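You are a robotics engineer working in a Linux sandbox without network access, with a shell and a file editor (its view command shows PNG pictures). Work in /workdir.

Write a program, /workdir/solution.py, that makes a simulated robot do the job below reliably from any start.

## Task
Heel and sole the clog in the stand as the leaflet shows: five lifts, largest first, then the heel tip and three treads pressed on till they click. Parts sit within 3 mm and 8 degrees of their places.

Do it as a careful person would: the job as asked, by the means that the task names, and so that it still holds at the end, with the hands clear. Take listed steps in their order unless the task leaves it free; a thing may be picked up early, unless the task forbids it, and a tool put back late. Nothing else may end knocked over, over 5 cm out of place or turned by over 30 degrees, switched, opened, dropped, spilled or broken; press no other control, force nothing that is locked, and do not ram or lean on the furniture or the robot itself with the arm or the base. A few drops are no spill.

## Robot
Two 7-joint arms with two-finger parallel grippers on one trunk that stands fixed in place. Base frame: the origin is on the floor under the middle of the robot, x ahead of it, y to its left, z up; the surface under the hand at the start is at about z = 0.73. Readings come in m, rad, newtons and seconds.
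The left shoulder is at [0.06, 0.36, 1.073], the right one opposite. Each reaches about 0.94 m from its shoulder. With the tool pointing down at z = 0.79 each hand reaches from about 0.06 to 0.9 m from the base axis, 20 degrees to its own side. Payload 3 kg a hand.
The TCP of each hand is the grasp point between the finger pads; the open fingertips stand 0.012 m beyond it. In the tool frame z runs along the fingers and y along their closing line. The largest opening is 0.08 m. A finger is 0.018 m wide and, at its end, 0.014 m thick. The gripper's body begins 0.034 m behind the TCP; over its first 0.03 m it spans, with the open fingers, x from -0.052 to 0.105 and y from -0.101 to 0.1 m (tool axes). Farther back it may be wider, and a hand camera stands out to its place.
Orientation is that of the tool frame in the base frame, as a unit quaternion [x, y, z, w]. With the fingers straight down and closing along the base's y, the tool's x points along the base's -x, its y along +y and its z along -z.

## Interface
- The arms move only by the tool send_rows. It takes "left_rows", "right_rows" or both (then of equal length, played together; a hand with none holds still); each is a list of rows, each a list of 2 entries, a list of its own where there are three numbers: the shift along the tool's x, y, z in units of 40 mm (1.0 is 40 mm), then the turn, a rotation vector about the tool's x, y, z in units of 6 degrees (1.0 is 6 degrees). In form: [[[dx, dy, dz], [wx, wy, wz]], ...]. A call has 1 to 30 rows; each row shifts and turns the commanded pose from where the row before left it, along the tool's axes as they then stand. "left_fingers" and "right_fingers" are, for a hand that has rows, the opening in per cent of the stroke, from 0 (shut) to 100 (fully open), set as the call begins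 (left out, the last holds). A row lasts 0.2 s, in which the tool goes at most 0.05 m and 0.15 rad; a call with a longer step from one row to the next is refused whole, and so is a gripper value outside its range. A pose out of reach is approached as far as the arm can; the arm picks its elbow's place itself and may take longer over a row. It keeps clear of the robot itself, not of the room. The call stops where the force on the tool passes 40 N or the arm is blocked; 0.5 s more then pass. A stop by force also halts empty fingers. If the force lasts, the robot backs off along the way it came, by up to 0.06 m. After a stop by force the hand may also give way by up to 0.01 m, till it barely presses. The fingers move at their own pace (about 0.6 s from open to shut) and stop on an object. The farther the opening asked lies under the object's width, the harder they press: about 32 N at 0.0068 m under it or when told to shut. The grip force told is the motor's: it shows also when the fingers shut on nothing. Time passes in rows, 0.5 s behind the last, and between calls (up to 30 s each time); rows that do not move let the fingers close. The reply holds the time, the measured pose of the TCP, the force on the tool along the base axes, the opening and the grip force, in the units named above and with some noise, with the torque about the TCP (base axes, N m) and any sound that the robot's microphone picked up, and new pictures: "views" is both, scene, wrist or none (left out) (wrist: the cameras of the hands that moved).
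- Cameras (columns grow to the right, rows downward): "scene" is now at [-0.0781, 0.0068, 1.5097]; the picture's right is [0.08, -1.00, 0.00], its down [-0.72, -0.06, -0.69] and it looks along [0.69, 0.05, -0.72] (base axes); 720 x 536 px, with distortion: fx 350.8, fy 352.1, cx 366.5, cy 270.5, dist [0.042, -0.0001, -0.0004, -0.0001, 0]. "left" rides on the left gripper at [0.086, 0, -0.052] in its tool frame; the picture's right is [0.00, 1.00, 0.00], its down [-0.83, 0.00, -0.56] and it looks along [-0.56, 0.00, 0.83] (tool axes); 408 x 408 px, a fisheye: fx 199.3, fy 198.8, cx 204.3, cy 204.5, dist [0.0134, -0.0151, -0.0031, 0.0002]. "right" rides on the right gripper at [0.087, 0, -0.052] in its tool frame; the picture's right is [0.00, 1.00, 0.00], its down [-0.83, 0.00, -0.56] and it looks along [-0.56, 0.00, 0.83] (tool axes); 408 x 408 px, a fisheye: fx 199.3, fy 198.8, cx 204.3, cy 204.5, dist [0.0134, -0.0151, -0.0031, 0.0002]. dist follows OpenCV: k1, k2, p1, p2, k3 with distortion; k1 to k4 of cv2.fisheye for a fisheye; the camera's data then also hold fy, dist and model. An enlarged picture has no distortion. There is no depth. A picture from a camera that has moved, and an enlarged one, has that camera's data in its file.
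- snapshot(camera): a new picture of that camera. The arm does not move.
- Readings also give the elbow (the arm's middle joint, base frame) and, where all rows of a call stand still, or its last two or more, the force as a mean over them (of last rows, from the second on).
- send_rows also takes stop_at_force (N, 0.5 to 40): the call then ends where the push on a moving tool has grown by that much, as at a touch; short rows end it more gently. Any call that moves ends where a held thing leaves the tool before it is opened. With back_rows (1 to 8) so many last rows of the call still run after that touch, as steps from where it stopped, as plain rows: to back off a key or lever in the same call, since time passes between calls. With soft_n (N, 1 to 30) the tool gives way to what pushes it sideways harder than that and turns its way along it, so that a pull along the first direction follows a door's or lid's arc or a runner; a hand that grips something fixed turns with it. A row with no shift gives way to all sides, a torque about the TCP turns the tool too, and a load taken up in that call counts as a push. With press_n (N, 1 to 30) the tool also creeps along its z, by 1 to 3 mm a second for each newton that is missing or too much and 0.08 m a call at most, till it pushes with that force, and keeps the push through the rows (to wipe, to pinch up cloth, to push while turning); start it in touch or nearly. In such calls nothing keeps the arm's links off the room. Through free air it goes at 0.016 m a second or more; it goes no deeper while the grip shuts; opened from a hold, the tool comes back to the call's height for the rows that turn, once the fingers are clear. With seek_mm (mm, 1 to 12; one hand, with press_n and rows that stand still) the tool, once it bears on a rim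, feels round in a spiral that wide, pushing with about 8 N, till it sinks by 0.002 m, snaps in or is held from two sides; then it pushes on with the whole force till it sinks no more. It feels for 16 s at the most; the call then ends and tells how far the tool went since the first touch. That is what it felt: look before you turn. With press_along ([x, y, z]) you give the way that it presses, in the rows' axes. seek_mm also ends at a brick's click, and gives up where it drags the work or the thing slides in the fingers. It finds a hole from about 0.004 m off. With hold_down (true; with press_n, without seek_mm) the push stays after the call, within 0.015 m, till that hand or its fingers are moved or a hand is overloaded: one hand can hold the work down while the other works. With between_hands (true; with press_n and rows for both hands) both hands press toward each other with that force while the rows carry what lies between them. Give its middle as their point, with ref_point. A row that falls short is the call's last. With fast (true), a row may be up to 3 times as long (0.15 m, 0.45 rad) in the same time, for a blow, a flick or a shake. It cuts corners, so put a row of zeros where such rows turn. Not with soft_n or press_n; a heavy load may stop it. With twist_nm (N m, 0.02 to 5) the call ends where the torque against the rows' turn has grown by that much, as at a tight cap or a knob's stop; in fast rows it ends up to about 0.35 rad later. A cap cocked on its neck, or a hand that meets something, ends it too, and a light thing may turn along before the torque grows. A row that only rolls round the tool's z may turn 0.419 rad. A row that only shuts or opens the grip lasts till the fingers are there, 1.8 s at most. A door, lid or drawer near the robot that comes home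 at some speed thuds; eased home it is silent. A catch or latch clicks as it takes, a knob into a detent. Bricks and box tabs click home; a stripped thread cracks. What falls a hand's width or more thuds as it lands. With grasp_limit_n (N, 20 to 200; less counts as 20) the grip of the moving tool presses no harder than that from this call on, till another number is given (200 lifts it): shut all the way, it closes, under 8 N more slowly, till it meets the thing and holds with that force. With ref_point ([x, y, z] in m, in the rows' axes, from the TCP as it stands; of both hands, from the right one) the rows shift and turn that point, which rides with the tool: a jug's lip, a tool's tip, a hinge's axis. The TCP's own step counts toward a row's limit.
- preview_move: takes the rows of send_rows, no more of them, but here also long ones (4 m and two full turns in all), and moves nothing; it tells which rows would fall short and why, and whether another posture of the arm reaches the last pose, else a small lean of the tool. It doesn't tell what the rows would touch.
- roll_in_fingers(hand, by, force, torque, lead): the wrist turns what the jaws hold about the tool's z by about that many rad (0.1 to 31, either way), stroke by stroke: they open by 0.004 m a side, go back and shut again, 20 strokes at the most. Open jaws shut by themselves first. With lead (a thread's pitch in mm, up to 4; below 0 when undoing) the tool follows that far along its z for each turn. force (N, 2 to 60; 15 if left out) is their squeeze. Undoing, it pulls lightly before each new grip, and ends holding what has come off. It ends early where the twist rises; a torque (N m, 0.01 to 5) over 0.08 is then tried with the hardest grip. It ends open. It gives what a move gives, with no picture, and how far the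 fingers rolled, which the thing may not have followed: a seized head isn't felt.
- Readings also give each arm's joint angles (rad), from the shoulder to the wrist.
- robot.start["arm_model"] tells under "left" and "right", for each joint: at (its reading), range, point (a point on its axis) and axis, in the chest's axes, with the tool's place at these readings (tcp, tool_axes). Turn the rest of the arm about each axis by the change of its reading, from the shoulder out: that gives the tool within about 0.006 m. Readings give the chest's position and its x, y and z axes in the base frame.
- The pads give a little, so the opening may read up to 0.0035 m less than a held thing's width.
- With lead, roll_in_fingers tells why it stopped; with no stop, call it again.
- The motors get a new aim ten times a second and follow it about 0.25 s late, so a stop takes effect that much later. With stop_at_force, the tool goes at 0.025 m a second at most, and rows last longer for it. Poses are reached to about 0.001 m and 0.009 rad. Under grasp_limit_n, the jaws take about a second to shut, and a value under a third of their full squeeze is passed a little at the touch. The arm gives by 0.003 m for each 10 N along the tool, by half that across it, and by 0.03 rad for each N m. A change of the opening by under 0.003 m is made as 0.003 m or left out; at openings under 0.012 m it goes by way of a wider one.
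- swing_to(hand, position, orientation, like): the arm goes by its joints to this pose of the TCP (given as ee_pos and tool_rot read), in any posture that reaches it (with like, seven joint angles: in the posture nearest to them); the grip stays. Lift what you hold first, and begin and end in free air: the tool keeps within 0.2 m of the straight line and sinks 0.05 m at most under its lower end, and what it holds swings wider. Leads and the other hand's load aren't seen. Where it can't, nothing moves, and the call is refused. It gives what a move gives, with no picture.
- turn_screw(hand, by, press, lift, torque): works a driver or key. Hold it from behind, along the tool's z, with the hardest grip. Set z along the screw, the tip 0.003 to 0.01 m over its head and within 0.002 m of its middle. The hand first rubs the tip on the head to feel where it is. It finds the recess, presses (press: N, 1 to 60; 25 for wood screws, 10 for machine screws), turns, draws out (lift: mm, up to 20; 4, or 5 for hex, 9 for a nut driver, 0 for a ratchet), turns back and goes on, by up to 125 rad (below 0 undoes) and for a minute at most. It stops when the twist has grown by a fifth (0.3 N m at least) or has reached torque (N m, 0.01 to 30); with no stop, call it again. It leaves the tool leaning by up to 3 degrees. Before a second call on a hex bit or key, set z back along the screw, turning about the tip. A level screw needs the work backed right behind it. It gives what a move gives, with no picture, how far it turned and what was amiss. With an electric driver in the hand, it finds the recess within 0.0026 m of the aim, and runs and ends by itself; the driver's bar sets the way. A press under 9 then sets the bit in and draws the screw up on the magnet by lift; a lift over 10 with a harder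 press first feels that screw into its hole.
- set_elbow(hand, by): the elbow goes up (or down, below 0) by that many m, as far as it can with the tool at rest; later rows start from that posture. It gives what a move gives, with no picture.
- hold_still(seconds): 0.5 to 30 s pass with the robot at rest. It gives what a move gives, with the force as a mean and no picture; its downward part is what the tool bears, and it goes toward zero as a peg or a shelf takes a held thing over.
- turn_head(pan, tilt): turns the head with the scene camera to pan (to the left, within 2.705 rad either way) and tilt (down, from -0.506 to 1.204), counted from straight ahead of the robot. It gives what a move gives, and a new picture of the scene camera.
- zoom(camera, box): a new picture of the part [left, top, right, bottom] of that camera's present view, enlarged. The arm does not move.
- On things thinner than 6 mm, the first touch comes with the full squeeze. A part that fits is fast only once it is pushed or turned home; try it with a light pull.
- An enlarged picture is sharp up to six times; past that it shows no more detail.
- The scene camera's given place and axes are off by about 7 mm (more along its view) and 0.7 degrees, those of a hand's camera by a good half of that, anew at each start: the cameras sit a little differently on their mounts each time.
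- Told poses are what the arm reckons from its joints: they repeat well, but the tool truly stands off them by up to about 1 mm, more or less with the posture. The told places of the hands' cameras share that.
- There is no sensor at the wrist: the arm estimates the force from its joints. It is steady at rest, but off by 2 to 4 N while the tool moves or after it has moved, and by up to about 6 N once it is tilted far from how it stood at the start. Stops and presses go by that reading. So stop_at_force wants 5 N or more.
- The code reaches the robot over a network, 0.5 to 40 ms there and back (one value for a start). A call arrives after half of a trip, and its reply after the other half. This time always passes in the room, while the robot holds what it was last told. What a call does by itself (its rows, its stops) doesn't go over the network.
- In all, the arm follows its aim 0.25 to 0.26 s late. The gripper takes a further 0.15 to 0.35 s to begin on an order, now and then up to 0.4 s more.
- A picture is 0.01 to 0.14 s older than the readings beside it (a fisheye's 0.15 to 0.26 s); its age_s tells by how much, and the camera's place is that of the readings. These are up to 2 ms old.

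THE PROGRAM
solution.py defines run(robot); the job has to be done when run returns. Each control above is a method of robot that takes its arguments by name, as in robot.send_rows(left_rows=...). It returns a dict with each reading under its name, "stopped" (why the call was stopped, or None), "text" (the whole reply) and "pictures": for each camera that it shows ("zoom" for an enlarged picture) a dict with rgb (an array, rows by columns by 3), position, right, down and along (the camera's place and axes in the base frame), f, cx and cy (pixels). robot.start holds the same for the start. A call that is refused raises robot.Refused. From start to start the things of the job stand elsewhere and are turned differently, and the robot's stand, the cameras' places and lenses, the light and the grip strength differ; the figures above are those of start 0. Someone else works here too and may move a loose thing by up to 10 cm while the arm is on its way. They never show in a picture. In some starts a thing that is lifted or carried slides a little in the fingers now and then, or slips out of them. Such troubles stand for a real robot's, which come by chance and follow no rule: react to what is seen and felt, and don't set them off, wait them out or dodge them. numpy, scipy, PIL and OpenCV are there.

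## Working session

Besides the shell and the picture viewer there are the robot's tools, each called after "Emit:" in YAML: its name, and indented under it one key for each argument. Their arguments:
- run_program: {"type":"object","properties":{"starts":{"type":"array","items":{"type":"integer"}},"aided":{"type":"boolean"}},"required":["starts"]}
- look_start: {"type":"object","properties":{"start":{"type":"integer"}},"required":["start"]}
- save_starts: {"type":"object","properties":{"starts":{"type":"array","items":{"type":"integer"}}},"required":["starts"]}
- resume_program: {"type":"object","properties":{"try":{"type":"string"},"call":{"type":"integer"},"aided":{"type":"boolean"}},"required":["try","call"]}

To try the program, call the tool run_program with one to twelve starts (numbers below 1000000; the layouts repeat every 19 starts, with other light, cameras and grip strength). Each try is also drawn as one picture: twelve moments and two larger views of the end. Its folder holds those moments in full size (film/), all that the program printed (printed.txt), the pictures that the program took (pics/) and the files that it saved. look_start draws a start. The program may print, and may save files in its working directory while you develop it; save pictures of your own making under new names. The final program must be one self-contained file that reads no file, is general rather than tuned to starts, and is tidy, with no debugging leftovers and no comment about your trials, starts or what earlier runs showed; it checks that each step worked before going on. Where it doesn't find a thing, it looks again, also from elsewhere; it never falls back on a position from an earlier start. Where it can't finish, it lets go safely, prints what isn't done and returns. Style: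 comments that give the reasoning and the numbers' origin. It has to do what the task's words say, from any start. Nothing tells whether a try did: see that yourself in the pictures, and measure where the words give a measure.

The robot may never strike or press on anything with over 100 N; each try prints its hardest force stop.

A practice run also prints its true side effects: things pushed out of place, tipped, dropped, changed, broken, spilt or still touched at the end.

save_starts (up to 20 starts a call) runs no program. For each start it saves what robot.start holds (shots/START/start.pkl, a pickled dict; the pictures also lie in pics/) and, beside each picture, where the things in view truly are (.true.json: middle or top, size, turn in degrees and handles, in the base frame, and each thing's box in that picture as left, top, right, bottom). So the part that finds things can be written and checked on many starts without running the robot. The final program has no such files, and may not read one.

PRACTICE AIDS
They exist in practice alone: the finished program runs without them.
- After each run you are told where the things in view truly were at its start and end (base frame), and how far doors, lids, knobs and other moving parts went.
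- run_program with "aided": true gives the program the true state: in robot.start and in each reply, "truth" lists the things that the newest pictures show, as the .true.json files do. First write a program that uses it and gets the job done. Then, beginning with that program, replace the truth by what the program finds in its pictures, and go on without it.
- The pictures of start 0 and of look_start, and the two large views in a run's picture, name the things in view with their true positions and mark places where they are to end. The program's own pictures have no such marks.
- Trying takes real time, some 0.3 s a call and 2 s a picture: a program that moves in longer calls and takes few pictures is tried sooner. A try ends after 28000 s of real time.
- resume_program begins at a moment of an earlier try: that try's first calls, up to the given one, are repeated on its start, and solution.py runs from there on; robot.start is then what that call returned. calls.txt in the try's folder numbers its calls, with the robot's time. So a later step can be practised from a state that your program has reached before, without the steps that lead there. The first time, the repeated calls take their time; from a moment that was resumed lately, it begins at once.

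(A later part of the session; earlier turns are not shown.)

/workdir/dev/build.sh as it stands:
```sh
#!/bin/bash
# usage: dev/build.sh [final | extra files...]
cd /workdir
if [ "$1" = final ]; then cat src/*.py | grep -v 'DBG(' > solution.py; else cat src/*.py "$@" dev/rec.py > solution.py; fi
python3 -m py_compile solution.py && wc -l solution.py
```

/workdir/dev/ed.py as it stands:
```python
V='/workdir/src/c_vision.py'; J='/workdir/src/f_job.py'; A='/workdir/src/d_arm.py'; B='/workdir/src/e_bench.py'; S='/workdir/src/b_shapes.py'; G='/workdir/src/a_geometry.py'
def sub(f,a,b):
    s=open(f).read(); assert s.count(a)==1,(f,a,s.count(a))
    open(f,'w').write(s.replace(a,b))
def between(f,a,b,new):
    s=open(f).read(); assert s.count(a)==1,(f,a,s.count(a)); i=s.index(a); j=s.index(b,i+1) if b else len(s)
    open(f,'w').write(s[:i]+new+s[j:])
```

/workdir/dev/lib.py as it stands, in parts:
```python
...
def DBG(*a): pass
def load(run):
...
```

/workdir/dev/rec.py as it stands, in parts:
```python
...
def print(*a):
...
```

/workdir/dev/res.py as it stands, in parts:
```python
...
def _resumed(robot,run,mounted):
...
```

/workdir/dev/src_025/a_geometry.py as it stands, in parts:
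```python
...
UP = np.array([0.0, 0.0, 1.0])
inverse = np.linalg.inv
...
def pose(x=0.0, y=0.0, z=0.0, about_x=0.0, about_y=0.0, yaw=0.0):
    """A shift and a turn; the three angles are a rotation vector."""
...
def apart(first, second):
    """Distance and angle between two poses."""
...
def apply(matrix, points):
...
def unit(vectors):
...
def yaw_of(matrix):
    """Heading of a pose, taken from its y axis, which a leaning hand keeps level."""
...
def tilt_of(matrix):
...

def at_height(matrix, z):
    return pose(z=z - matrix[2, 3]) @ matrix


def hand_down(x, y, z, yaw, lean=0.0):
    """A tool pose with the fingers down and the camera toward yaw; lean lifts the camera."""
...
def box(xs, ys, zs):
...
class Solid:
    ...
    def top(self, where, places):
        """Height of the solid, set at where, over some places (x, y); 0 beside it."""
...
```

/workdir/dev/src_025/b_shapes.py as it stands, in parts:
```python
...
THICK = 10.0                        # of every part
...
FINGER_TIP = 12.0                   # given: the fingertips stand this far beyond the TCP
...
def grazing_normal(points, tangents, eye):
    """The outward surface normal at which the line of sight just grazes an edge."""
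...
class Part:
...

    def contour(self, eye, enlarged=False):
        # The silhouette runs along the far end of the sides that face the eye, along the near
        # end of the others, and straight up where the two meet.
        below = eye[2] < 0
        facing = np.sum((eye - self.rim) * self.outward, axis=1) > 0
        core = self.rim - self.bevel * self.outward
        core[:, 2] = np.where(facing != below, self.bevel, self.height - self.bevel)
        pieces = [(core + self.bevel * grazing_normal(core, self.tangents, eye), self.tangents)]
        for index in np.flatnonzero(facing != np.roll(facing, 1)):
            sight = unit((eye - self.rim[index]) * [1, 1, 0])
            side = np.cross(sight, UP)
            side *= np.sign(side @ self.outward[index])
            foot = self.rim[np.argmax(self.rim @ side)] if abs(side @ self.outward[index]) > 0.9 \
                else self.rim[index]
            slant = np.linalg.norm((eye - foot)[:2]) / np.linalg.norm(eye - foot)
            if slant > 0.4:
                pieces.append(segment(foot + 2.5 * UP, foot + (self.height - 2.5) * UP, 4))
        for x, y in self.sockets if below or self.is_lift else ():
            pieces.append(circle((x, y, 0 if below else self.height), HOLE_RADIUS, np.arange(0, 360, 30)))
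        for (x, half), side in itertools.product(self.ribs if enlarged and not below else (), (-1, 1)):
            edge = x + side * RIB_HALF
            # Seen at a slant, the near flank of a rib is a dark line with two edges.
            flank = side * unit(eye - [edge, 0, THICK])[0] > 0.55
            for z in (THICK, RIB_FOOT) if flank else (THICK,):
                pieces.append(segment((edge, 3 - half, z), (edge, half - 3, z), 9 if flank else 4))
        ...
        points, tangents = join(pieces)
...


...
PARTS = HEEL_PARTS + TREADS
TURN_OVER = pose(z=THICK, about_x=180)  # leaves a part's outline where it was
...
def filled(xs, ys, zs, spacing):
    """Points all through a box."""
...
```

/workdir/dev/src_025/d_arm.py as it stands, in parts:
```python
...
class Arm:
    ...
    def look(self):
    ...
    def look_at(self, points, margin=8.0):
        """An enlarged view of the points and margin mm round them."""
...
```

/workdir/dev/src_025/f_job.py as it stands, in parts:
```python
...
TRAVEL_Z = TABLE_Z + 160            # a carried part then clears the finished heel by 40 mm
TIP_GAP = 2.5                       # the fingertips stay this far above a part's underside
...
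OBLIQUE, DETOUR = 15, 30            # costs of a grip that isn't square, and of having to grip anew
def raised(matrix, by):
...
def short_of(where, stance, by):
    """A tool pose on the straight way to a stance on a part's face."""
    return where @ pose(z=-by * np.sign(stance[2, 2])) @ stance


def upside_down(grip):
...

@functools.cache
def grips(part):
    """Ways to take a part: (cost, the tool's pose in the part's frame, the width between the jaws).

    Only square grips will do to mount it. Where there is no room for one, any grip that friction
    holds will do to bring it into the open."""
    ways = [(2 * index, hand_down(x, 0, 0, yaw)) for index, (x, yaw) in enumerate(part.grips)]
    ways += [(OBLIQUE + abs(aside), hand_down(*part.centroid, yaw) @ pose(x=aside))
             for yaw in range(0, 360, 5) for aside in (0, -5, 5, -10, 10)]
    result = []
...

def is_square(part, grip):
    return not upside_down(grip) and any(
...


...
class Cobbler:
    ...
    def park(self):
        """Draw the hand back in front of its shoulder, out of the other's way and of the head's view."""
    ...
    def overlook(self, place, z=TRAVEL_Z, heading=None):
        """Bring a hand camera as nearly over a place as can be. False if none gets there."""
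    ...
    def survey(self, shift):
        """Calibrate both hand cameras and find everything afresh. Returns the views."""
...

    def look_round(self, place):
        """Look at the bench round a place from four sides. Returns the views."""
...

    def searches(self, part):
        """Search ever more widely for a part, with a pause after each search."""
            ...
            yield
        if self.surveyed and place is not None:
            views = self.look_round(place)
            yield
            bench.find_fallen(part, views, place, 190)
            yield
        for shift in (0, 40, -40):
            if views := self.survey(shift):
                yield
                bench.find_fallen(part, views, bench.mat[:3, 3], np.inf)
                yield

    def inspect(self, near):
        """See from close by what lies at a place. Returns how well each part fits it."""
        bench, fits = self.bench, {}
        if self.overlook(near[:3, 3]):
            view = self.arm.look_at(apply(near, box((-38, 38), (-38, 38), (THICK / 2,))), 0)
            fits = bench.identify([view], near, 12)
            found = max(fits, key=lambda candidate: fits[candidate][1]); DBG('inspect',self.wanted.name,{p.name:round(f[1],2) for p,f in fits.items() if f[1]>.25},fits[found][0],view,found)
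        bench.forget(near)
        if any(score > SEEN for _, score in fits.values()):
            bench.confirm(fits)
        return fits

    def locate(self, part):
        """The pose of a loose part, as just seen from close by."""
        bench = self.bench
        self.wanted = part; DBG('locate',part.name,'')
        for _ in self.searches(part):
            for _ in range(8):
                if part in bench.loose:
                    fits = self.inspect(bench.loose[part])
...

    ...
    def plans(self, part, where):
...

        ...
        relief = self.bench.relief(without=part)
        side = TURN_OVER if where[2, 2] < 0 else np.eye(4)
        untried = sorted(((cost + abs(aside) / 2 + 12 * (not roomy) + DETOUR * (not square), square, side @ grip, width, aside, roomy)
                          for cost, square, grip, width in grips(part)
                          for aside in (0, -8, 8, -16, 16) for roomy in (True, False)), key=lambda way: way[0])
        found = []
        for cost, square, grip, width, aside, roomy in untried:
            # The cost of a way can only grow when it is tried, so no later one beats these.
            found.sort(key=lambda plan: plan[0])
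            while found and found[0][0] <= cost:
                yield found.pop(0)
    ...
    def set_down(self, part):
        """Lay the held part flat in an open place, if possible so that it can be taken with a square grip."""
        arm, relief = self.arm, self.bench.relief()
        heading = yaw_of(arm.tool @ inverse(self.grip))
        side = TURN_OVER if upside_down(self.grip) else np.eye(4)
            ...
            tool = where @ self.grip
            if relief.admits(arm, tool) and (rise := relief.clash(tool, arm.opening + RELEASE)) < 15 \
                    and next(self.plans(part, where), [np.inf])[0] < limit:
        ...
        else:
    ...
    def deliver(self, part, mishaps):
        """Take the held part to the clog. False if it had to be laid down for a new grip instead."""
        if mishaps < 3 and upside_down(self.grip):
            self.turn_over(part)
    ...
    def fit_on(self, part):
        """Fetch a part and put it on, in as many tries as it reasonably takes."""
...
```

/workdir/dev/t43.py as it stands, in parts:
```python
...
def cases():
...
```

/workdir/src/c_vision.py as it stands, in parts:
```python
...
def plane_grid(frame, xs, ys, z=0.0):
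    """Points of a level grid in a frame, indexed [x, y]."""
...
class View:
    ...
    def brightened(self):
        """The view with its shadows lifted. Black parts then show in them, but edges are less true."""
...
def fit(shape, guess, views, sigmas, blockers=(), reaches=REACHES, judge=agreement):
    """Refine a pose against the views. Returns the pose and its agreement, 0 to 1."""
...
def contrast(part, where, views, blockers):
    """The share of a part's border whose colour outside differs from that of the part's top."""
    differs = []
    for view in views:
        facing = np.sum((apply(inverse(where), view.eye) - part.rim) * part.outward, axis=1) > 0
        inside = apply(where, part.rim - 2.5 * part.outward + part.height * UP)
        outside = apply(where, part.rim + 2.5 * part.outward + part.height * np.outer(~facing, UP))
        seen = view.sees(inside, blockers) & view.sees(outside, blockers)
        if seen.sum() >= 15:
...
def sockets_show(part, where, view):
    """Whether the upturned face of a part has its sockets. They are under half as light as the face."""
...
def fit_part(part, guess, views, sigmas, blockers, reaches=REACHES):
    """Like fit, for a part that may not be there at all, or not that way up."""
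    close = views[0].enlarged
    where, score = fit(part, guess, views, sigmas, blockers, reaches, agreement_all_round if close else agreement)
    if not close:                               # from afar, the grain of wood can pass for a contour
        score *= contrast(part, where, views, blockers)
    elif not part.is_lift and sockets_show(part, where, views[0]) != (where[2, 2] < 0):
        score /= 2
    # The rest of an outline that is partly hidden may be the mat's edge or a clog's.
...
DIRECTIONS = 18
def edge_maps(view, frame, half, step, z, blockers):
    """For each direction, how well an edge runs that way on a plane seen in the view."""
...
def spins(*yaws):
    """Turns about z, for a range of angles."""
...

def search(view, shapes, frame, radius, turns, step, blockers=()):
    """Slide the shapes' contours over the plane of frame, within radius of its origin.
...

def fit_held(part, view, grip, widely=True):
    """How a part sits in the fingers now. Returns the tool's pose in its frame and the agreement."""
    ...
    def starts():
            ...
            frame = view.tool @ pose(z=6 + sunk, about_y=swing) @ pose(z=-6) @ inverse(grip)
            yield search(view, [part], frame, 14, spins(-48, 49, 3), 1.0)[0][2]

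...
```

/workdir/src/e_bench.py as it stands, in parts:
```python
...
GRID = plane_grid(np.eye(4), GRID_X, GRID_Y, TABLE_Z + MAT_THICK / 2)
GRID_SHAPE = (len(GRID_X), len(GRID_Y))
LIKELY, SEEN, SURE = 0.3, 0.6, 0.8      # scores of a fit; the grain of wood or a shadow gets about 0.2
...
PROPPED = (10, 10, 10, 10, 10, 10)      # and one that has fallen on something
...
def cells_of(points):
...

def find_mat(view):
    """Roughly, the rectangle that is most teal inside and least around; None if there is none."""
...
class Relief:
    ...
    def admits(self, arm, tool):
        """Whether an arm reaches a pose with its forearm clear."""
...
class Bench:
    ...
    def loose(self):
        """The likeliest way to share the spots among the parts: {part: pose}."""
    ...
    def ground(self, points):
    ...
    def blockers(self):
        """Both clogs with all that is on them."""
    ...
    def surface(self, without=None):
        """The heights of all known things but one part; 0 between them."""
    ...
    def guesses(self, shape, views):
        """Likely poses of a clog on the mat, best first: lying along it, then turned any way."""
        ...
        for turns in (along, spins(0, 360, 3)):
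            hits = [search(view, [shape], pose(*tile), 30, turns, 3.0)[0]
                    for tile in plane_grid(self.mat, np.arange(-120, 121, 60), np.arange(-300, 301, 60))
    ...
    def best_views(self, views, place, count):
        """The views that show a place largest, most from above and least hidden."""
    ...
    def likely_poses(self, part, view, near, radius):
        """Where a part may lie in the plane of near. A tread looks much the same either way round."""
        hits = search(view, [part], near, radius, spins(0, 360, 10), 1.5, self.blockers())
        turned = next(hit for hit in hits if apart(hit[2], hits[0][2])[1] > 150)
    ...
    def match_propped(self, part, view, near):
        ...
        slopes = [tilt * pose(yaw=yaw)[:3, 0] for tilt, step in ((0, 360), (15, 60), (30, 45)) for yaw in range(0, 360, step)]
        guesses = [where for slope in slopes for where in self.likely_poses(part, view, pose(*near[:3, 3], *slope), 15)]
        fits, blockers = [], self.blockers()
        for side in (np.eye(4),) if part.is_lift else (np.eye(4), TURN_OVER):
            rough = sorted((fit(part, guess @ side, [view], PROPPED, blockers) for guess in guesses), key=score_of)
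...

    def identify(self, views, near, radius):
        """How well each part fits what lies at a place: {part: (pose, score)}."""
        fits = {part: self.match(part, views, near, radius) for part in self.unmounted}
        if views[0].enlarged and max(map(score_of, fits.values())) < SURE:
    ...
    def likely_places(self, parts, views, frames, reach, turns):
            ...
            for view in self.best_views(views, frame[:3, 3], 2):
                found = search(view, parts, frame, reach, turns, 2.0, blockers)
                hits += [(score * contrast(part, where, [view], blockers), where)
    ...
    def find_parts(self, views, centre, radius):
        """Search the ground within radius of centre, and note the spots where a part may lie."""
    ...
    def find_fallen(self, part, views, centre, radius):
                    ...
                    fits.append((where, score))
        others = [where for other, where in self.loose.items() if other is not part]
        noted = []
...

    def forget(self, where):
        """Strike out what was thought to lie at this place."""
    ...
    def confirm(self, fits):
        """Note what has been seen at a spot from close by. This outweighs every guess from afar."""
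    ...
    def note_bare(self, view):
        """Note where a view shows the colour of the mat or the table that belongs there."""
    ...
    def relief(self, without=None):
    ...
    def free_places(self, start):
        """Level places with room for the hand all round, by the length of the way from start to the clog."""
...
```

View /workdir/pics/m.png

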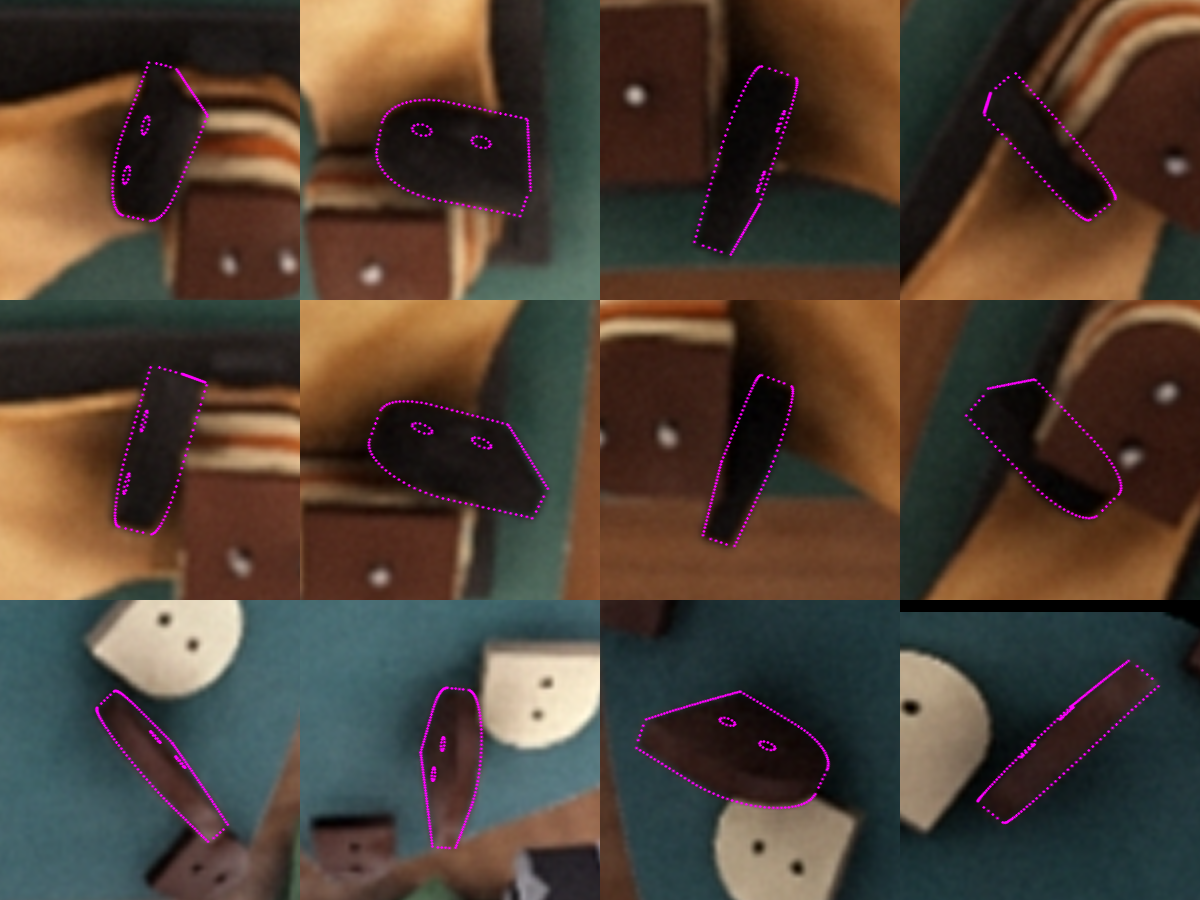

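```bash
cd /workdir && export OMP_NUM_THREADS=1 && python - <<'E'
import sys; sys.path.insert(0,'dev')
from ed import *
sub(S,'''    def contour(self, eye, enlarged=False):
        # The silhouette runs along the far end of the sides that face the eye, along the near
        # end of the others, and straight up where the two meet.
        below = eye[2] < 0
        facing = np.sum((eye - self.rim) * self.outward, axis=1) > 0
        core = self.rim - self.bevel * self.outward
        core[:, 2] = np.where(facing != below, self.bevel, self.height - self.bevel)
        pieces = [(core + self.bevel * grazing_normal(core, self.tangents, eye), self.tangents)]
''','''    def facing(self, eye):
        return np.sum((eye - self.rim) * self.outward, axis=1) > 0

    def silhouette(self, eye, margin=0.0):
        """It runs along the far end of the sides that face the eye, and the near end of the others."""
        core = self.rim - self.bevel * self.outward
        core[:, 2] = np.where(self.facing(eye) != (eye[2] < 0), self.bevel, self.height - self.bevel)
        return core + (self.bevel + margin) * grazing_normal(core, self.tangents, eye)

    def contour(self, eye, enlarged=False):
        below, facing = eye[2] < 0, self.facing(eye)
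        pieces = [(self.silhouette(eye), self.tangents)]
        # Upright edges show where the sides turn away from the eye.
''')
sub(V,'''    """The share of a part's border whose colour outside differs from that of the part's top."""
    differs = []
    for view in views:
        facing = np.sum((apply(inverse(where), view.eye) - part.rim) * part.outward, axis=1) > 0
        inside = apply(where, part.rim - 2.5 * part.outward + part.height * UP)
        outside = apply(where, part.rim + 2.5 * part.outward + part.height * np.outer(~facing, UP))
''','''    """The share of a part's border whose colour outside differs from that of the part's face."""
    differs = []
    for view in views:
        eye = apply(inverse(where), view.eye)
        level = np.clip(0.5 + unit(eye)[2], 0, 1)           # seen edge on, its side stands in for the face
        inside = apply(where, part.rim - 2.5 * part.outward + level * part.height * UP)
        outside = apply(where, part.silhouette(eye, 2.5))
''')
between(V,'def search(view','def fit_held','''def search(views, shapes, frame, radius, turns, step, blockers=()):
    """Slide the shapes' contours over the plane of frame, within radius of its origin.

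    Returns the best (score, shape, pose) of each shape and turn, best first."""
    shifts = int(np.ceil(radius / step))
    margin = int((max(shape.radius for shape in shapes) + 25) / step)
    plane_z = shapes[0].plane_z
    eyes = [apply(inverse(frame), view.eye) for view in views]
    windows = [sliding_window_view(edge_maps(view, frame, shifts + margin, step, plane_z, blockers),
                                   (2 * shifts + 1,) * 2, axis=(1, 2)) for view in views]

    def on_plane(eye, points):
        return (eye + (points - eye) * ((eye[2] - plane_z) / (eye[2] - points[:, 2]))[:, None])[:, :2]

    def slide(shape, turn, eye, window):
        points, tangents = shape.contour(apply(inverse(turn), eye))
        flat = on_plane(eye, apply(turn, points))
        heading = on_plane(eye, apply(turn, points + 0.1 * tangents)) - flat
        direction = np.round(np.arctan2(heading[:, 1], heading[:, 0]) / np.pi * DIRECTIONS).astype(int)
        cells = np.clip(np.round(flat / step).astype(int) + margin, 0, 2 * margin)
        return window[direction % DIRECTIONS, cells[:, 0], cells[:, 1]].sum(axis=0, dtype=np.uint32) / 255 / len(points)

    results = []
    for shape, turn in itertools.product(shapes, turns):
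        scores = sum(slide(shape, turn, eye, window) for eye, window in zip(eyes, windows)) / len(views)
        best = np.array(np.unravel_index(scores.argmax(), scores.shape))
        results.append((scores.max(), shape, frame @ pose(*(best - shifts) * step) @ turn))
    return sorted(results, key=lambda result: -result[0])


''')
sub(V,'yield search(view, [part], frame','yield search([view], [part], frame')
sub(B,'hits = [search(view, [shape]','hits = [search([view], [shape]')
sub(B,'hits = search(view, [part], near','hits = search([view], [part], near')
sub(B,'found = search(view, parts','found = search([view], parts')
E
cat > dev/t45.py <<'E'
import sys; sys.path.insert(0,'/workdir/dev')
from t43 import *
W=pickle.load(open('/tmp/edge_true.pkl','rb'))
def on_edge(part,step):
    T=[pose(yaw=h)@pose(about_y=t)@pose(yaw=s)@pose(*-(part.middle+5*UP)) for t,end in((68,360),(90,180)) for h in range(0,end,step) for s in range(0,360,step)]
    return [pose(z=-apply(t,part.solid.corners)[:,2].min()-15)@t for t in T]
cell=float(sys.argv[1]); step=int(sys.argv[2])
for (b,part,views,t,centre),wt in zip(cases(),W):
    t0=time.time(); c=1000*np.array(t['centre']); views=[v.brightened() for v in views]; bl=b.blockers()
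    print(part.name,'true contrast',round(contrast(part,wt,views,bl),2),round(fit_part(part,wt,views,PROPPED,bl)[1],2))
    frames=[pose(*p[:2],b.ground(p[None])[0]+15) for p in plane_grid(b.mat,np.arange(-320,281,40),np.arange(-520,521,40))]
    frames+=[b.clog@pose(-50,y,z+15) for y in(-18,18) for z in range(35,56,5)]
    frames=[f for f in frames if np.linalg.norm(f[:2,3]-centre[:2])<190]
    turns=on_edge(part,step); H=[]
    for f in frames:
        if len(best:=b.best_views(views,f[:3,3],4))>1:
            H+=[(s,contrast(part,w,best,bl),w,best) for s,_,w in search(best,[part],f,20,turns,cell,bl)[:4]]
    H.sort(key=lambda h:-h[0]*h[1])
    print(len(frames),len(H),round(time.time()-t0),'s')
    for i,(s0,c0,g,best) in enumerate(H[:30]):
        m=apply(g,part.middle+5*UP); w,s=fit_part(part,g,best,PROPPED,bl)
        e=np.linalg.norm(apply(w,part.middle+5*UP)-c)
        if s>.25 or e<15: print('  ',i,round(s0,2),round(c0,2),(m-c).round(),'->',(apply(w,part.middle+5*UP)-c).round(1),'n',w[:3,2],round(s,2),len(best))
E
python dev/t45.py 2 20 > /tmp/a.txt & python dev/t45.py 2.5 20 > /tmp/b.txt; wait; cat /tmp/a.txt; echo; grep -v "^  " /tmp/b.txt; sort -k1,1n /dev/null; grep -c . /tmp/b.txt
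```

```text
heel tip true contrast 0.75 0.34
79 276 55 s
   0 0.38 1.0 [ 59. -10. -41.] -> [ 57.   -9.1 -36.3] n [ 1.    0.   -0.01] 0.27 3
   4 0.39 0.91 [ 59.  -2. -36.] -> [ 56.3  -1.  -28.1] n [ 1.   -0.01  0.01] 0.33 3
   5 0.35 1.0 [ 57.  46. -43.] -> [ 57.4  45.  -40.2] n [0.99 0.04 0.12] 0.27 3
   7 0.38 0.92 [ 59.   6. -43.] -> [ 56.7   2.5 -31.8] n [ 1.   -0.02 -0.  ] 0.26 3
   12 0.4 0.79 [ 2. -0. -6.] -> [ 1.   0.9 -3. ] n [0.39 0.92 0.06] 0.31 4
   14 0.39 0.81 [ 59.  -6. -41.] -> [ 56.5  -5.5 -34.5] n [ 1.   -0.02 -0.02] 0.26 3
   15 0.4 0.77 [ 2. -0. -2.] -> [0.5 1.  0.9] n [0.36 0.93 0.07] 0.28 4
   24 0.39 0.75 [ 59.   6. -36.] -> [ 56.4   1.7 -29.7] n [ 1.   -0.03  0.  ] 0.32 3
   29 0.4 0.7 [-0.  2. -0.] -> [ 1.4 -0.8 -2.7] n [ 0.33  0.94 -0.13] 0.3 4
heel tip true contrast 0.8 0.46
79 280 53 s
   0 0.45 0.81 [ 2. -0. -0.] -> [ 0.3  0.5 -1. ] n [ 0.31  0.94 -0.12] 0.46 4
   2 0.43 0.83 [ 2. -0. -1.] -> [-1.7 -0.2 -5.7] n [ 0.34  0.93 -0.14] 0.35 4
   3 0.42 0.83 [2. 2. 5.] -> [ 0.3  0.5 -1. ] n [ 0.31  0.94 -0.12] 0.46 4
   4 0.42 0.78 [ -43. -112.  -36.] -> [ -40.3 -109.2  -33.7] n [-0.94  0.03  0.34] 0.3 3
   5 0.42 0.77 [ 2. -0. -6.] -> [-2.1 -0.3 -5.3] n [ 0.36  0.92 -0.13] 0.32 3
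   6 0.47 0.7 [ -43. -142.  -36.] -> [ -41.2 -145.4  -39.5] n [-0.92  0.06  0.38] 0.31 3
   7 0.47 0.69 [ -45. -144.  -42.] -> [ -43.4 -149.6  -48.7] n [-0.9   0.03  0.43] 0.3 3
   8 0.41 0.79 [-2.  2. -5.] -> [-2.3 -0.2 -5.5] n [ 0.35  0.93 -0.12] 0.36 3
   9 0.42 0.74 [-4.  2. -0.] -> [-6.2  1.6 -1.8] n [ 0.33  0.93 -0.16] 0.21 4
   10 0.43 0.74 [ -45. -114.  -42.] -> [ -44.2 -125.   -51.1] n [-0.91  0.01  0.41] 0.27 3
   11 0.42 0.7 [-2.  2.  2.] -> [ 0.2  0.5 -1.2] n [ 0.31  0.94 -0.12] 0.45 4
   12 0.42 0.68 [ -45. -114.  -41.] -> [ -43.  -115.1  -45.2] n [-0.92  0.07  0.38] 0.29 3
   13 0.45 0.63 [ -45. -114.  -41.] -> [ -44.9 -106.8  -48.3] n [-0.95  0.05  0.31] 0.32 3
   14 0.48 0.59 [ -45. -136.  -41.] -> [ -44.7 -135.9  -48.5] n [-0.94  0.04  0.34] 0.3 3
   19 0.43 0.63 [-2.  2. -3.] -> [ 0.3  0.5 -1. ] n [ 0.31  0.94 -0.12] 0.46 4
   21 0.44 0.61 [-0. -0. -5.] -> [ 0.3  0.3 -1.2] n [ 0.32  0.94 -0.11] 0.43 3
   24 0.43 0.62 [-4.  2.  8.] -> [-2.6  1.6  3.7] n [-0.26 -0.93  0.26] 0.3 4
   25 0.43 0.62 [-2.  4. 14.] -> [-2.5  4.8 12.6] n [-0.31 -0.89  0.34] 0.34 4
   27 0.41 0.65 [-4.  2. -1.] -> [-2.   0.3 -1. ] n [ 0.31  0.94 -0.15] 0.28 3
   29 0.43 0.61 [ 2. -0.  4.] -> [ 1.  -0.6  0.7] n [-0.27 -0.93  0.27] 0.34 4
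largest lift true contrast 0.95 0.79
79 296 72 s
   0 0.55 0.87 [-1. -3.  5.] -> [0.3 0.5 0.6] n [-0.8   0.6   0.01] 0.79 4
   1 0.57 0.81 [-1. -1.  5.] -> [0.3 0.5 0.6] n [-0.8   0.6   0.01] 0.79 4
   2 0.58 0.76 [-3. -7.  5.] -> [0.3 0.5 0.6] n [-0.8   0.6   0.01] 0.79 4
   3 0.59 0.74 [1. 1. 0.] -> [0.4 0.5 0.6] n [-0.8   0.6   0.01] 0.79 4
   4 0.55 0.78 [-1. -1. -1.] -> [ 1.6  2.2 -0.7] n [-0.79  0.61 -0.  ] 0.71 4
   5 0.56 0.76 [ 1.  1. -1.] -> [ 1.6  2.2 -0.7] n [-0.79  0.61 -0.  ] 0.71 4
   6 0.55 0.77 [-5. -7. -1.] -> [-1.2 -1.3 -1.8] n [-0.79  0.62 -0.  ] 0.53 4
   7 0.56 0.75 [ 3.  3. -1.] -> [ 1.6  2.2 -0.7] n [-0.8   0.61 -0.  ] 0.72 4
   8 0.54 0.78 [-1. -1.  0.] -> [0.4 0.5 0.6] n [-0.8   0.6   0.01] 0.79 4
   9 0.57 0.69 [-3. -7.  0.] -> [0.3 0.5 0.6] n [-0.8   0.6   0.01] 0.79 4
   10 0.43 0.9 [-120. -217.    5.] -> [-119.2 -218.3   10.9] n [ 0.99  0.06 -0.1 ] 0.28 2
   12 0.52 0.73 [-1. -1. -1.] -> [ 1.6  2.2 -0.7] n [-0.79  0.61 -0.  ] 0.71 4
   13 0.41 0.81 [-138. -309.    6.] -> [-136.5 -315.8   -1.6] n [-0.94  0.02  0.35] 0.34 2
   17 0.57 0.48 [-5. -7. -1.] -> [ 1.5  2.2 -0.7] n [-0.79  0.61 -0.  ] 0.71 4
   21 0.38 0.68 [-101. -205.    5.] -> [ -99.5 -191.8    3.4] n [ 1.   -0.01 -0.04] 0.29 3
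   25 0.42 0.57 [-152. -295.   -1.] -> [-156.  -305.6   -0.2] n [1.   0.   0.01] 0.25 2
   27 0.38 0.62 [-101. -207.   -1.] -> [ -97.2 -202.6  -11.9] n [ 0.99 -0.    0.15] 0.28 3

heel tip true contrast 0.75 0.34
79 276 51 s
heel tip true contrast 0.8 0.46
79 280 49 s
largest lift true contrast 0.95 0.79
79 296 67 s
47
```

```bash
cd /workdir && export OMP_NUM_THREADS=1 && python - <<'E'
import sys; sys.path.insert(0,'dev')
from ed import *
sub(G,'''def at_height(matrix, z):''','''def is_steep(matrix):
    """Whether a part stands on its edge, or a grip holds it that way. Other grips lean by 50 at most."""
    return tilt_of(matrix) > 52


def at_height(matrix, z):''')
sub(V,'''    close = views[0].enlarged
    where, score = fit(part, guess, views, sigmas, blockers, reaches, agreement_all_round if close else agreement)
    if not close:                               # from afar, the grain of wood can pass for a contour
        score *= contrast(part, where, views, blockers)
    elif not part.is_lift and sockets_show(part, where, views[0]) != (where[2, 2] < 0):
''','''    close, steep = views[0].enlarged, is_steep(guess)
    where, score = fit(part, guess, views, sigmas, blockers, reaches, agreement_all_round if close or steep else agreement)
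    if not close:                               # from afar, the grain of wood can pass for a contour
        score *= contrast(part, where, views, blockers)
    elif not (part.is_lift or steep) and sockets_show(part, where, views[0]) != (where[2, 2] < 0):
''')
sub(B,'''def find_mat(view):''','''@functools.cache
def edge_stands(part):
    """The ways in which a part can stand on its edge, upright or leaning, on the plane z = -15."""
    turns = [pose(yaw=heading) @ pose(about_y=tilt) @ spin @ pose(*-part.middle - THICK / 2 * UP)
             for tilt, end in ((68, 360), (90, 180)) for heading in range(0, end, 20) for spin in spins(0, 360, 20)]
    return [pose(z=-15 - apply(turn, part.solid.corners)[:, 2].min()) @ turn for turn in turns]


def find_mat(view):''')
sub(B,'''        guesses = [where for slope in slopes for where in self.likely_poses(part, view, pose(*near[:3, 3], *slope), 15)]
''','''        guesses = [where for slope in slopes for where in self.likely_poses(part, view, pose(*near[:3, 3], *slope), 15)]
        guesses.append(near @ TURN_OVER if near[2, 2] < 0 else near)
''')
sub(B,'''    def identify(self, views, near, radius):
        """How well each part fits what lies at a place: {part: (pose, score)}."""
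''','''    def match_on_edge(self, part, views, frames, reach, count):
        """Fits of a part that stands 15 mm below one of the frames. It takes two views to tell."""
        blockers, hits = self.blockers(), []
        for frame in frames:
            if len(best := self.best_views(views, frame[:3, 3], 4)) > 1:
                hits += [(score * contrast(part, where, best, blockers), where, best) for score, _, where
                         in search(best, [part], frame, reach, edge_stands(part), 2.0, blockers)[:6]]
        fits = []
        for _, where, best in sorted(hits, key=lambda hit: -hit[0])[:count]:
            where, _ = fit(part, where, best, PROPPED, blockers, (5.0, 3.0, 2.0, 1.2))
            # Views from different postures of the arm agree only to about 1 mm.
            scores = [fit_part(part, where, [view], [0.5] * 6, blockers, (1.2, 0.8))[1] for view in best]
            fits.append((where, np.mean(sorted(scores)[-3:])))
        return fits

    def identify(self, views, near, radius):
        """How well each part fits what lies at a place: {part: (pose, score)}."""
        if is_steep(near):
            frames = [pose(*near[:3, 3] - down * UP) for down in (-3, 2, 7, 12, 17)]
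            return {part: max(self.match_on_edge(part, views, frames, radius, 20), key=score_of, default=(near, 0.0))
                    for part in self.unmounted}
''')
between(B,'''        others = [where for other, where in self.loose.items() if other is not part]''','''    def forget(''','''        self.note_fallen(part, fits)

    def find_on_edge(self, part, views, centre, radius):
        """Note the spots where a part may stand on its edge, on the ground or on something low."""
        heights = np.maximum(self.ground(GRID).reshape(GRID_SHAPE), self.surface(without=part))
        frames = []
        for place in plane_grid(self.mat, np.arange(-200, 201, 40), np.arange(-440, 441, 40)):
            if np.linalg.norm(place[:2] - centre[:2]) < radius:
                around = heights[tuple(cells_of(place + plane_grid(np.eye(4), *[range(-20, 21, 5)] * 2)).T)]
                levels = np.unique(np.round((around - place[2]) / 5) * 5)
                frames += [pose(*place + (level + 15) * UP) for level in levels[levels < 60]]
        fits = self.match_on_edge(part, [view.brightened() for view in views], frames, 20, 60)
        # So little shows of such a part that even poor fits deserve a close look.
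        self.note_fallen(part, [(where, LIKELY + score) for where, score in fits if is_steep(where)])

    def note_fallen(self, part, fits):
        """Note the best few fits, but none that is merely the outline of another part."""
        taken = [(where, 14) for other, where in self.loose.items() if other is not part]
        taken += [(self.clog @ other.seat, 7) for other in self.mounted]
        noted = []
        for where, score in sorted(fits, key=score_of, reverse=True):
            if len(noted) < 4 and all(apart(where, other)[0] > gap for other, gap in taken + noted):
                noted.append((where, 14))
                self.spots.append({part: (where, score)})

''')
sub(J,'''    """A tool pose on the straight way to a stance on a part's face."""
    return where @ pose(z=-by * np.sign(stance[2, 2])) @ stance
''','''    """A tool pose on the straight way to a stance on a part's face or edge."""
    if is_steep(stance):
        return where @ stance @ pose(z=-by)
    return where @ pose(z=-by * np.sign(stance[2, 2])) @ stance
''')
between(J,'''@functools.cache
def grips(part):''','def is_square','''def holds(steep):
    """How the pads can lie on a part's rim, seen from a tool that points at its underside.

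    Each is (cost, half the length of rim that they bear on, the tool's pose)."""
    if steep:
        for lean, aside in itertools.product((60, 75, 90, 105, -60, -75, -90, -105), (0, -4, 4)):
            yield abs(aside), 9.0, pose(z=aside - THICK / 2, about_y=lean) @ pose(z=-3)
        return
    for lean in (0, 10, -10, 20, -20, 30, 40, 50):
        # Only the lowest 4 mm of a pad bear well on a part; when it leans, that is one of its corners.
        pad = apply(pose(about_y=lean), filled((-9, 9), (0, 0), (0, FINGER_TIP), (0.5, 1, 0.5)))
        lowest = pad[:, 2].max()
        bearing = pad[pad[:, 2] > lowest - 4, 0]
        middle = (bearing.min() + bearing.max()) / 2
        yield 0.6 * abs(lean), np.ptp(bearing) / 2, pose(-middle, 0, -lowest - TIP_GAP, about_y=lean)


@functools.cache
def grips(part, steep=False):
    """Ways to take a part: (cost, whether square, the tool's pose in its frame, width between the jaws).

    Only square grips will do to mount it. Where there is no room for one, any grip that friction
    holds will do to bring it into the open."""
    ways = [(2 * index, hand_down(x, 0, 0, yaw)) for index, (x, yaw) in enumerate(part.grips)]
    ways += [(OBLIQUE + abs(aside), hand_down(*part.centroid, yaw) @ pose(x=aside))
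             for yaw in range(0, 360, 5) for aside in (0, -5, 5, -10, 10)]
    result = []
    for (extra, half, hold), (cost, frame) in itertools.product(holds(steep), ways):
        rim, outward = apply(inverse(frame), part.rim), part.outward @ frame[:3, :3]
        between = np.flatnonzero(abs(rim[:, 0]) < half)
        touched = between[[rim[between, 1].argmin(), rim[between, 1].argmax()]]
        # Where the edge of a pad bears on a slanting side, it tends to squeeze the part out.
        slant = np.max(np.degrees(np.arcsin(abs(outward[touched, 0]))) * (abs(rim[touched, 0]) > half - 1.6))
        # Contacts that do not face each other turn it.
        (x, y, _), (other_x, other_y, _) = rim[touched]
        skew = np.degrees(np.arctan(abs((x - other_x) / (y - other_y))))
        if slant < 22:
            square = cost < OBLIQUE
            result.append((cost + extra + (slant + skew / 4) * (not square), square,
                           frame @ pose(y=(y + other_y) / 2) @ hold, np.ptp(rim[abs(rim[:, 0]) < 11, 1])))
    return result


''')
between(J,'''    def look_round(self, place):''','''    def searches(''','''    def all_round(self, place, z):
        """Bring a hand camera to four sides of a place, with a pause at each."""
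        for heading in (180, 270, 0, 90):
            if self.overlook(place + 80 * pose(yaw=heading)[:3, 0], z, heading):
                yield

    def look_round(self, place):
        """Look at the bench round a place. Returns the views."""
        views = []
        for _ in self.all_round(place, TRAVEL_Z + 60):
            views.append(self.arm.look())
            self.bench.note_bare(views[-1])
        self.bench.find_parts(views, place, 190)
        return views

''')
between(J,'''        if self.surveyed and place is not None:
            views = self.look_round(place)''','''    def locate(''','''        if self.surveyed and place is not None:
            yield from self.search_in(self.look_round(place), part, place, 190)
        for shift in (0, 40, -40):
            if views := self.survey(shift):
                yield from self.search_in(views, part, bench.mat[:3, 3], np.inf)

    def search_in(self, views, part, centre, radius):
        """Parts that lie flat are already noted; the rarer ways to lie take longer to find."""
        yield
        for find in (self.bench.find_fallen, self.bench.find_on_edge):
            find(part, views, centre, radius)
            yield

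    def inspect(self, near):
        """See from close by what lies at a place. Returns how well each part fits it."""
        bench, fits, views = self.bench, {}, []
        window = apply(near, box((-38, 38), (-38, 38), (THICK / 2,)))
        if is_steep(near):
            views = [self.arm.look_at(window, 5) for _ in self.all_round(near[:3, 3], TRAVEL_Z)]
        elif self.overlook(near[:3, 3]):
            views = [self.arm.look_at(window, 0)]
        if views:
            fits = bench.identify(views, near, 12)
            found = max(fits, key=lambda candidate: fits[candidate][1]); DBG('inspect',self.wanted.name,{p.name:round(f[1],2) for p,f in fits.items() if f[1]>.25},fits[found][0],views[-1],found)
        bench.forget(near)
        if any(score > SEEN for _, score in fits.values()):
            bench.confirm(fits)
        return fits

''')
between(J,'''        side = TURN_OVER if where[2, 2] < 0 else np.eye(4)
        untried =''','''        found = []''','''        side = TURN_OVER if where[2, 2] < 0 else np.eye(4)
        ways = [(cost + DETOUR * (not square), square, side @ grip, width)
                for cost, square, grip, width in grips(part, is_steep(where))]
        if is_steep(where):                     # then the hand has to come from above, not at its face
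            ways = [(cost + tilt_of(where @ grip), square, grip, width)
                    for cost, square, grip, width in ways if (where @ grip)[2, 2] < -0.8]
        untried = sorted(((cost + abs(aside) / 2 + 12 * (not roomy), *way, aside, roomy) for cost, *way in ways
                          for aside in (0, -8, 8, -16, 16) for roomy in (True, False)), key=lambda way: way[0])
''')
between(J,'''        arm, relief = self.arm, self.bench.relief()
        heading =''','''            if relief.admits(arm, tool) and (rise''','''        arm, relief, grip = self.arm, self.bench.relief(), self.grip
        if is_steep(grip):
            # The hand cannot lie level. It leans by 40 degrees, and the part topples the rest of the way.
            across, _, along = grip[2, :3] * np.sign(grip[2, 0])
            grip = grip @ pose(about_y=40 - np.degrees(np.arctan2(across, -along)))
        heading = yaw_of(arm.tool @ inverse(grip))
        side = TURN_OVER if upside_down(grip) else np.eye(4)
        dip = -apply(side @ grip @ inverse(self.grip), part.solid.corners)[:, 2].min()
        places = self.bench.free_places(arm.tool[:3, 3])
        for limit, place, turn in itertools.product((DETOUR, np.inf), places, (0, 45, -45, 90, -90)):
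            where = pose(*place, yaw=heading + turn) @ side
            tool = raised(where @ grip, dip)
''')
sub(J,'''        if mishaps < 3 and upside_down(self.grip):''','''        if mishaps < 3 and upside_down(self.grip) and not is_steep(self.grip):''')
E
cat > dev/x3.py <<'E'
def run(robot):
    k=_resumed(robot,'023_start26',5); k.disturbed=k.arm.tool[:3,3]
    k.fit_on(PARTS[5]); k.park()
E
dev/build.sh dev/res.py dev/x3.py; cat > dev/t46.py <<'E'
import sys; sys.path.insert(0,'/workdir/dev')
from t43 import *
class R:
    def __init__(s,st): s.start=st
for b,part,views,t,centre in cases():
    t0=time.time(); c=1000*np.array(t['centre']); n=len(b.spots)
    b.find_on_edge(part,views,centre,190)
    print(part.name,round(time.time()-t0),'s')
    for s in b.spots[n:]:
        w,sc=s[part]; print('   ',(apply(w,part.middle+5*UP)-c).round(1),w[:3,2],round(sc-LIKELY,2))
    del b.spots[n:]
E
python dev/t46.py
```

```text
2022 solution.py
heel tip 79 s
    [ 2.8 -1.5 -3.9] [ 0.33  0.93 -0.14] 0.29
    [ -24.4 -105.3  -34.6] [ 0.94 -0.    0.34] 0.25
    [ -54.1 -135.2  -26.6] [ 1.   -0.01 -0.09] 0.23
    [-58.5 162.9 -41.3] [ 1.   -0.   -0.02] 0.22
heel tip 76 s
    [ 0.4  0.4 -1.3] [-0.31 -0.94  0.12] 0.59
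    [-3.2  3.2  8.6] [-0.31 -0.9   0.3 ] 0.38
    [ -40.7 -130.9  -32.8] [-0.95  0.03  0.3 ] 0.28
    [13.1 50.3  6.3] [-0.07  1.    0.07] 0.27
largest lift 115 s
    [0.3 0.5 0.6] [-0.8   0.6   0.01] 0.89
    [-119.4 -232.3   31.9] [ 1.   -0.03  0.01] 0.26
    [-137.1 -266.9   -2. ] [-0.95  0.01  0.32] 0.24
    [-117.6 -221.1   20.3] [1.   0.01 0.  ] 0.23
```

Emit:
resume_program:
  try: "023_start26"
  call: 261
  aided: true

```text
start 26: the program ran to its end; ended at 781 s after 85 calls; force stops 0; side effects: none; picture: runs/026_start26/film.png
truly, at the start (base frame, m): largest heel lift middle [0.81, 0.073, 0.741], turned -82.0 degrees; large heel lift middle [0.73, 0.201, 0.741], turned -64.0 degrees; medium heel lift middle [0.692, 0.089, 0.741], turned -151.0 degrees; small heel lift middle [0.827, -0.021, 0.741], turned 138.0 degrees; smallest heel lift middle [0.836, 0.153, 0.741], turned -152.0 degrees; black heel tip middle [0.887, -0.113, 0.741], turned -109.0 degrees; ball tread middle [0.701, -0.328, 0.741], turned -32.0 degrees; front tread middle [0.755, -0.496, 0.739], turned -15.0 degrees; toe plate middle [0.603, -0.406, 0.735], turned -141.0 degrees; unfinished wooden clog middle [0.725, -0.12, 0.792], turned -90.0 degrees; iron shoe stand middle [0.725, -0.12, 0.774], turned -90.0 degrees
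truly, at the end (base frame, m): largest heel lift middle [0.726, -0.031, 0.781], turned -90.0 degrees; large heel lift middle [0.726, -0.032, 0.791], turned -90.0 degrees; medium heel lift middle [0.727, -0.033, 0.801], turned -90.0 degrees; small heel lift middle [0.726, -0.034, 0.811], turned -93.0 degrees; smallest heel lift middle [0.726, -0.034, 0.821], turned -93.0 degrees; black heel tip middle [0.726, -0.036, 0.832], turned -90.0 degrees; ball tread middle [0.701, -0.328, 0.741], turned -32.0 degrees; front tread middle [0.755, -0.496, 0.739], turned -15.0 degrees; toe plate middle [0.603, -0.406, 0.735], turned -141.0 degrees
```

```bash
cd /workdir && cut -c1-170 runs/026_start26/log.txt; cd runs/026_start26; python ../../dev/mont.py 4 320 $(ls d*.jpg | head -8)
```

```text
[1] locate heel tip 
[20] inspect heel tip {'heel tip': (0.81), 'toe plate': (0.39), 'ball tread': (0.39), 'front tread': (0.43)}
      truth [705. -66. 800.] rel [-54. -20.  63.] tilt 97
[23] plan heel tip ('right', 'cost', 51, 'yaw', 90, 'tilt', 75, 56, 0, ([ 3.5, -2.9,  1.8]))
[25] last heel tip (([ 0.45,  0.09,  0.03, -0.95, -0.21,  0.08]), 0.94)
[31] grip heel tip (([ 0.62, -0.41,  0.29, -2.  , -0.53, -0.84]), (0.98), 42.2)
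[31] setdown heel tip (([550.  , -90.  , 730.81]), 0, (2.0148703894664095))
[37] locate heel tip 
[39] inspect heel tip {'heel tip': (0.95), 'toe plate': (0.31), 'ball tread': (0.3)}
      truth [545. -83. 735.] rel [ -37. -180.   -2.] tilt 180
[43] plan heel tip ('right', 'cost', 0, 'yaw', 0, 'tilt', 0, 49, 0, ([ 8. ,  0. , -4.6]))
[45] last heel tip (([-0.79,  1.02, -0.81,  0.14, -2.29, -0.03]), 0.96)
[51] grip heel tip (([-0.02,  0.94, -0.69, -0.09,  0.01,  0.21]), (0.93), 35.5)
[56] grip heel tip (([-0.13,  0.01,  0.1 , -0.2 ,  0.06, -0.09]), (0.95), 35.5)
[58] last heel tip (([ 0.99, -0.01, -0.49,  2.93, -0.26,  0.68]), 0.81)
[67] grip heel tip (([-0.09,  1.15, -2.46, -3.9 ,  0.42, -0.37]), (0.95), 42.6)
[70] grip heel tip (([-0.04,  0.05, -0.  ,  0.11,  0.16, -0.26]), (0.96), 42.6)
[71] posts heel tip (([ 1.21,  0.26, -0.13, -0.01, -0.02, -0.07]), 0.91)
[73] grip heel tip (([ 0.02,  0.83,  0.47,  0.83, -0.23,  0.03]), (0.96), 43.8)
[77] touch heel tip (([-0.28, -0.05, -2.09,  0.13,  0.24,  0.13]), (6.0), False)
   [79] send_rows: stopped= heard=snap
[79] down heel tip (([ 1.02, -0.04, -0.9 ,  0.02,  0.46,  0.13]), True, [-5.1, 8.3, 29.2])
[83] seat heel tip (([ 0.11,  0.86,  0.5 ,  0.29, -0.1 ,  0.09]), 0.98)
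```

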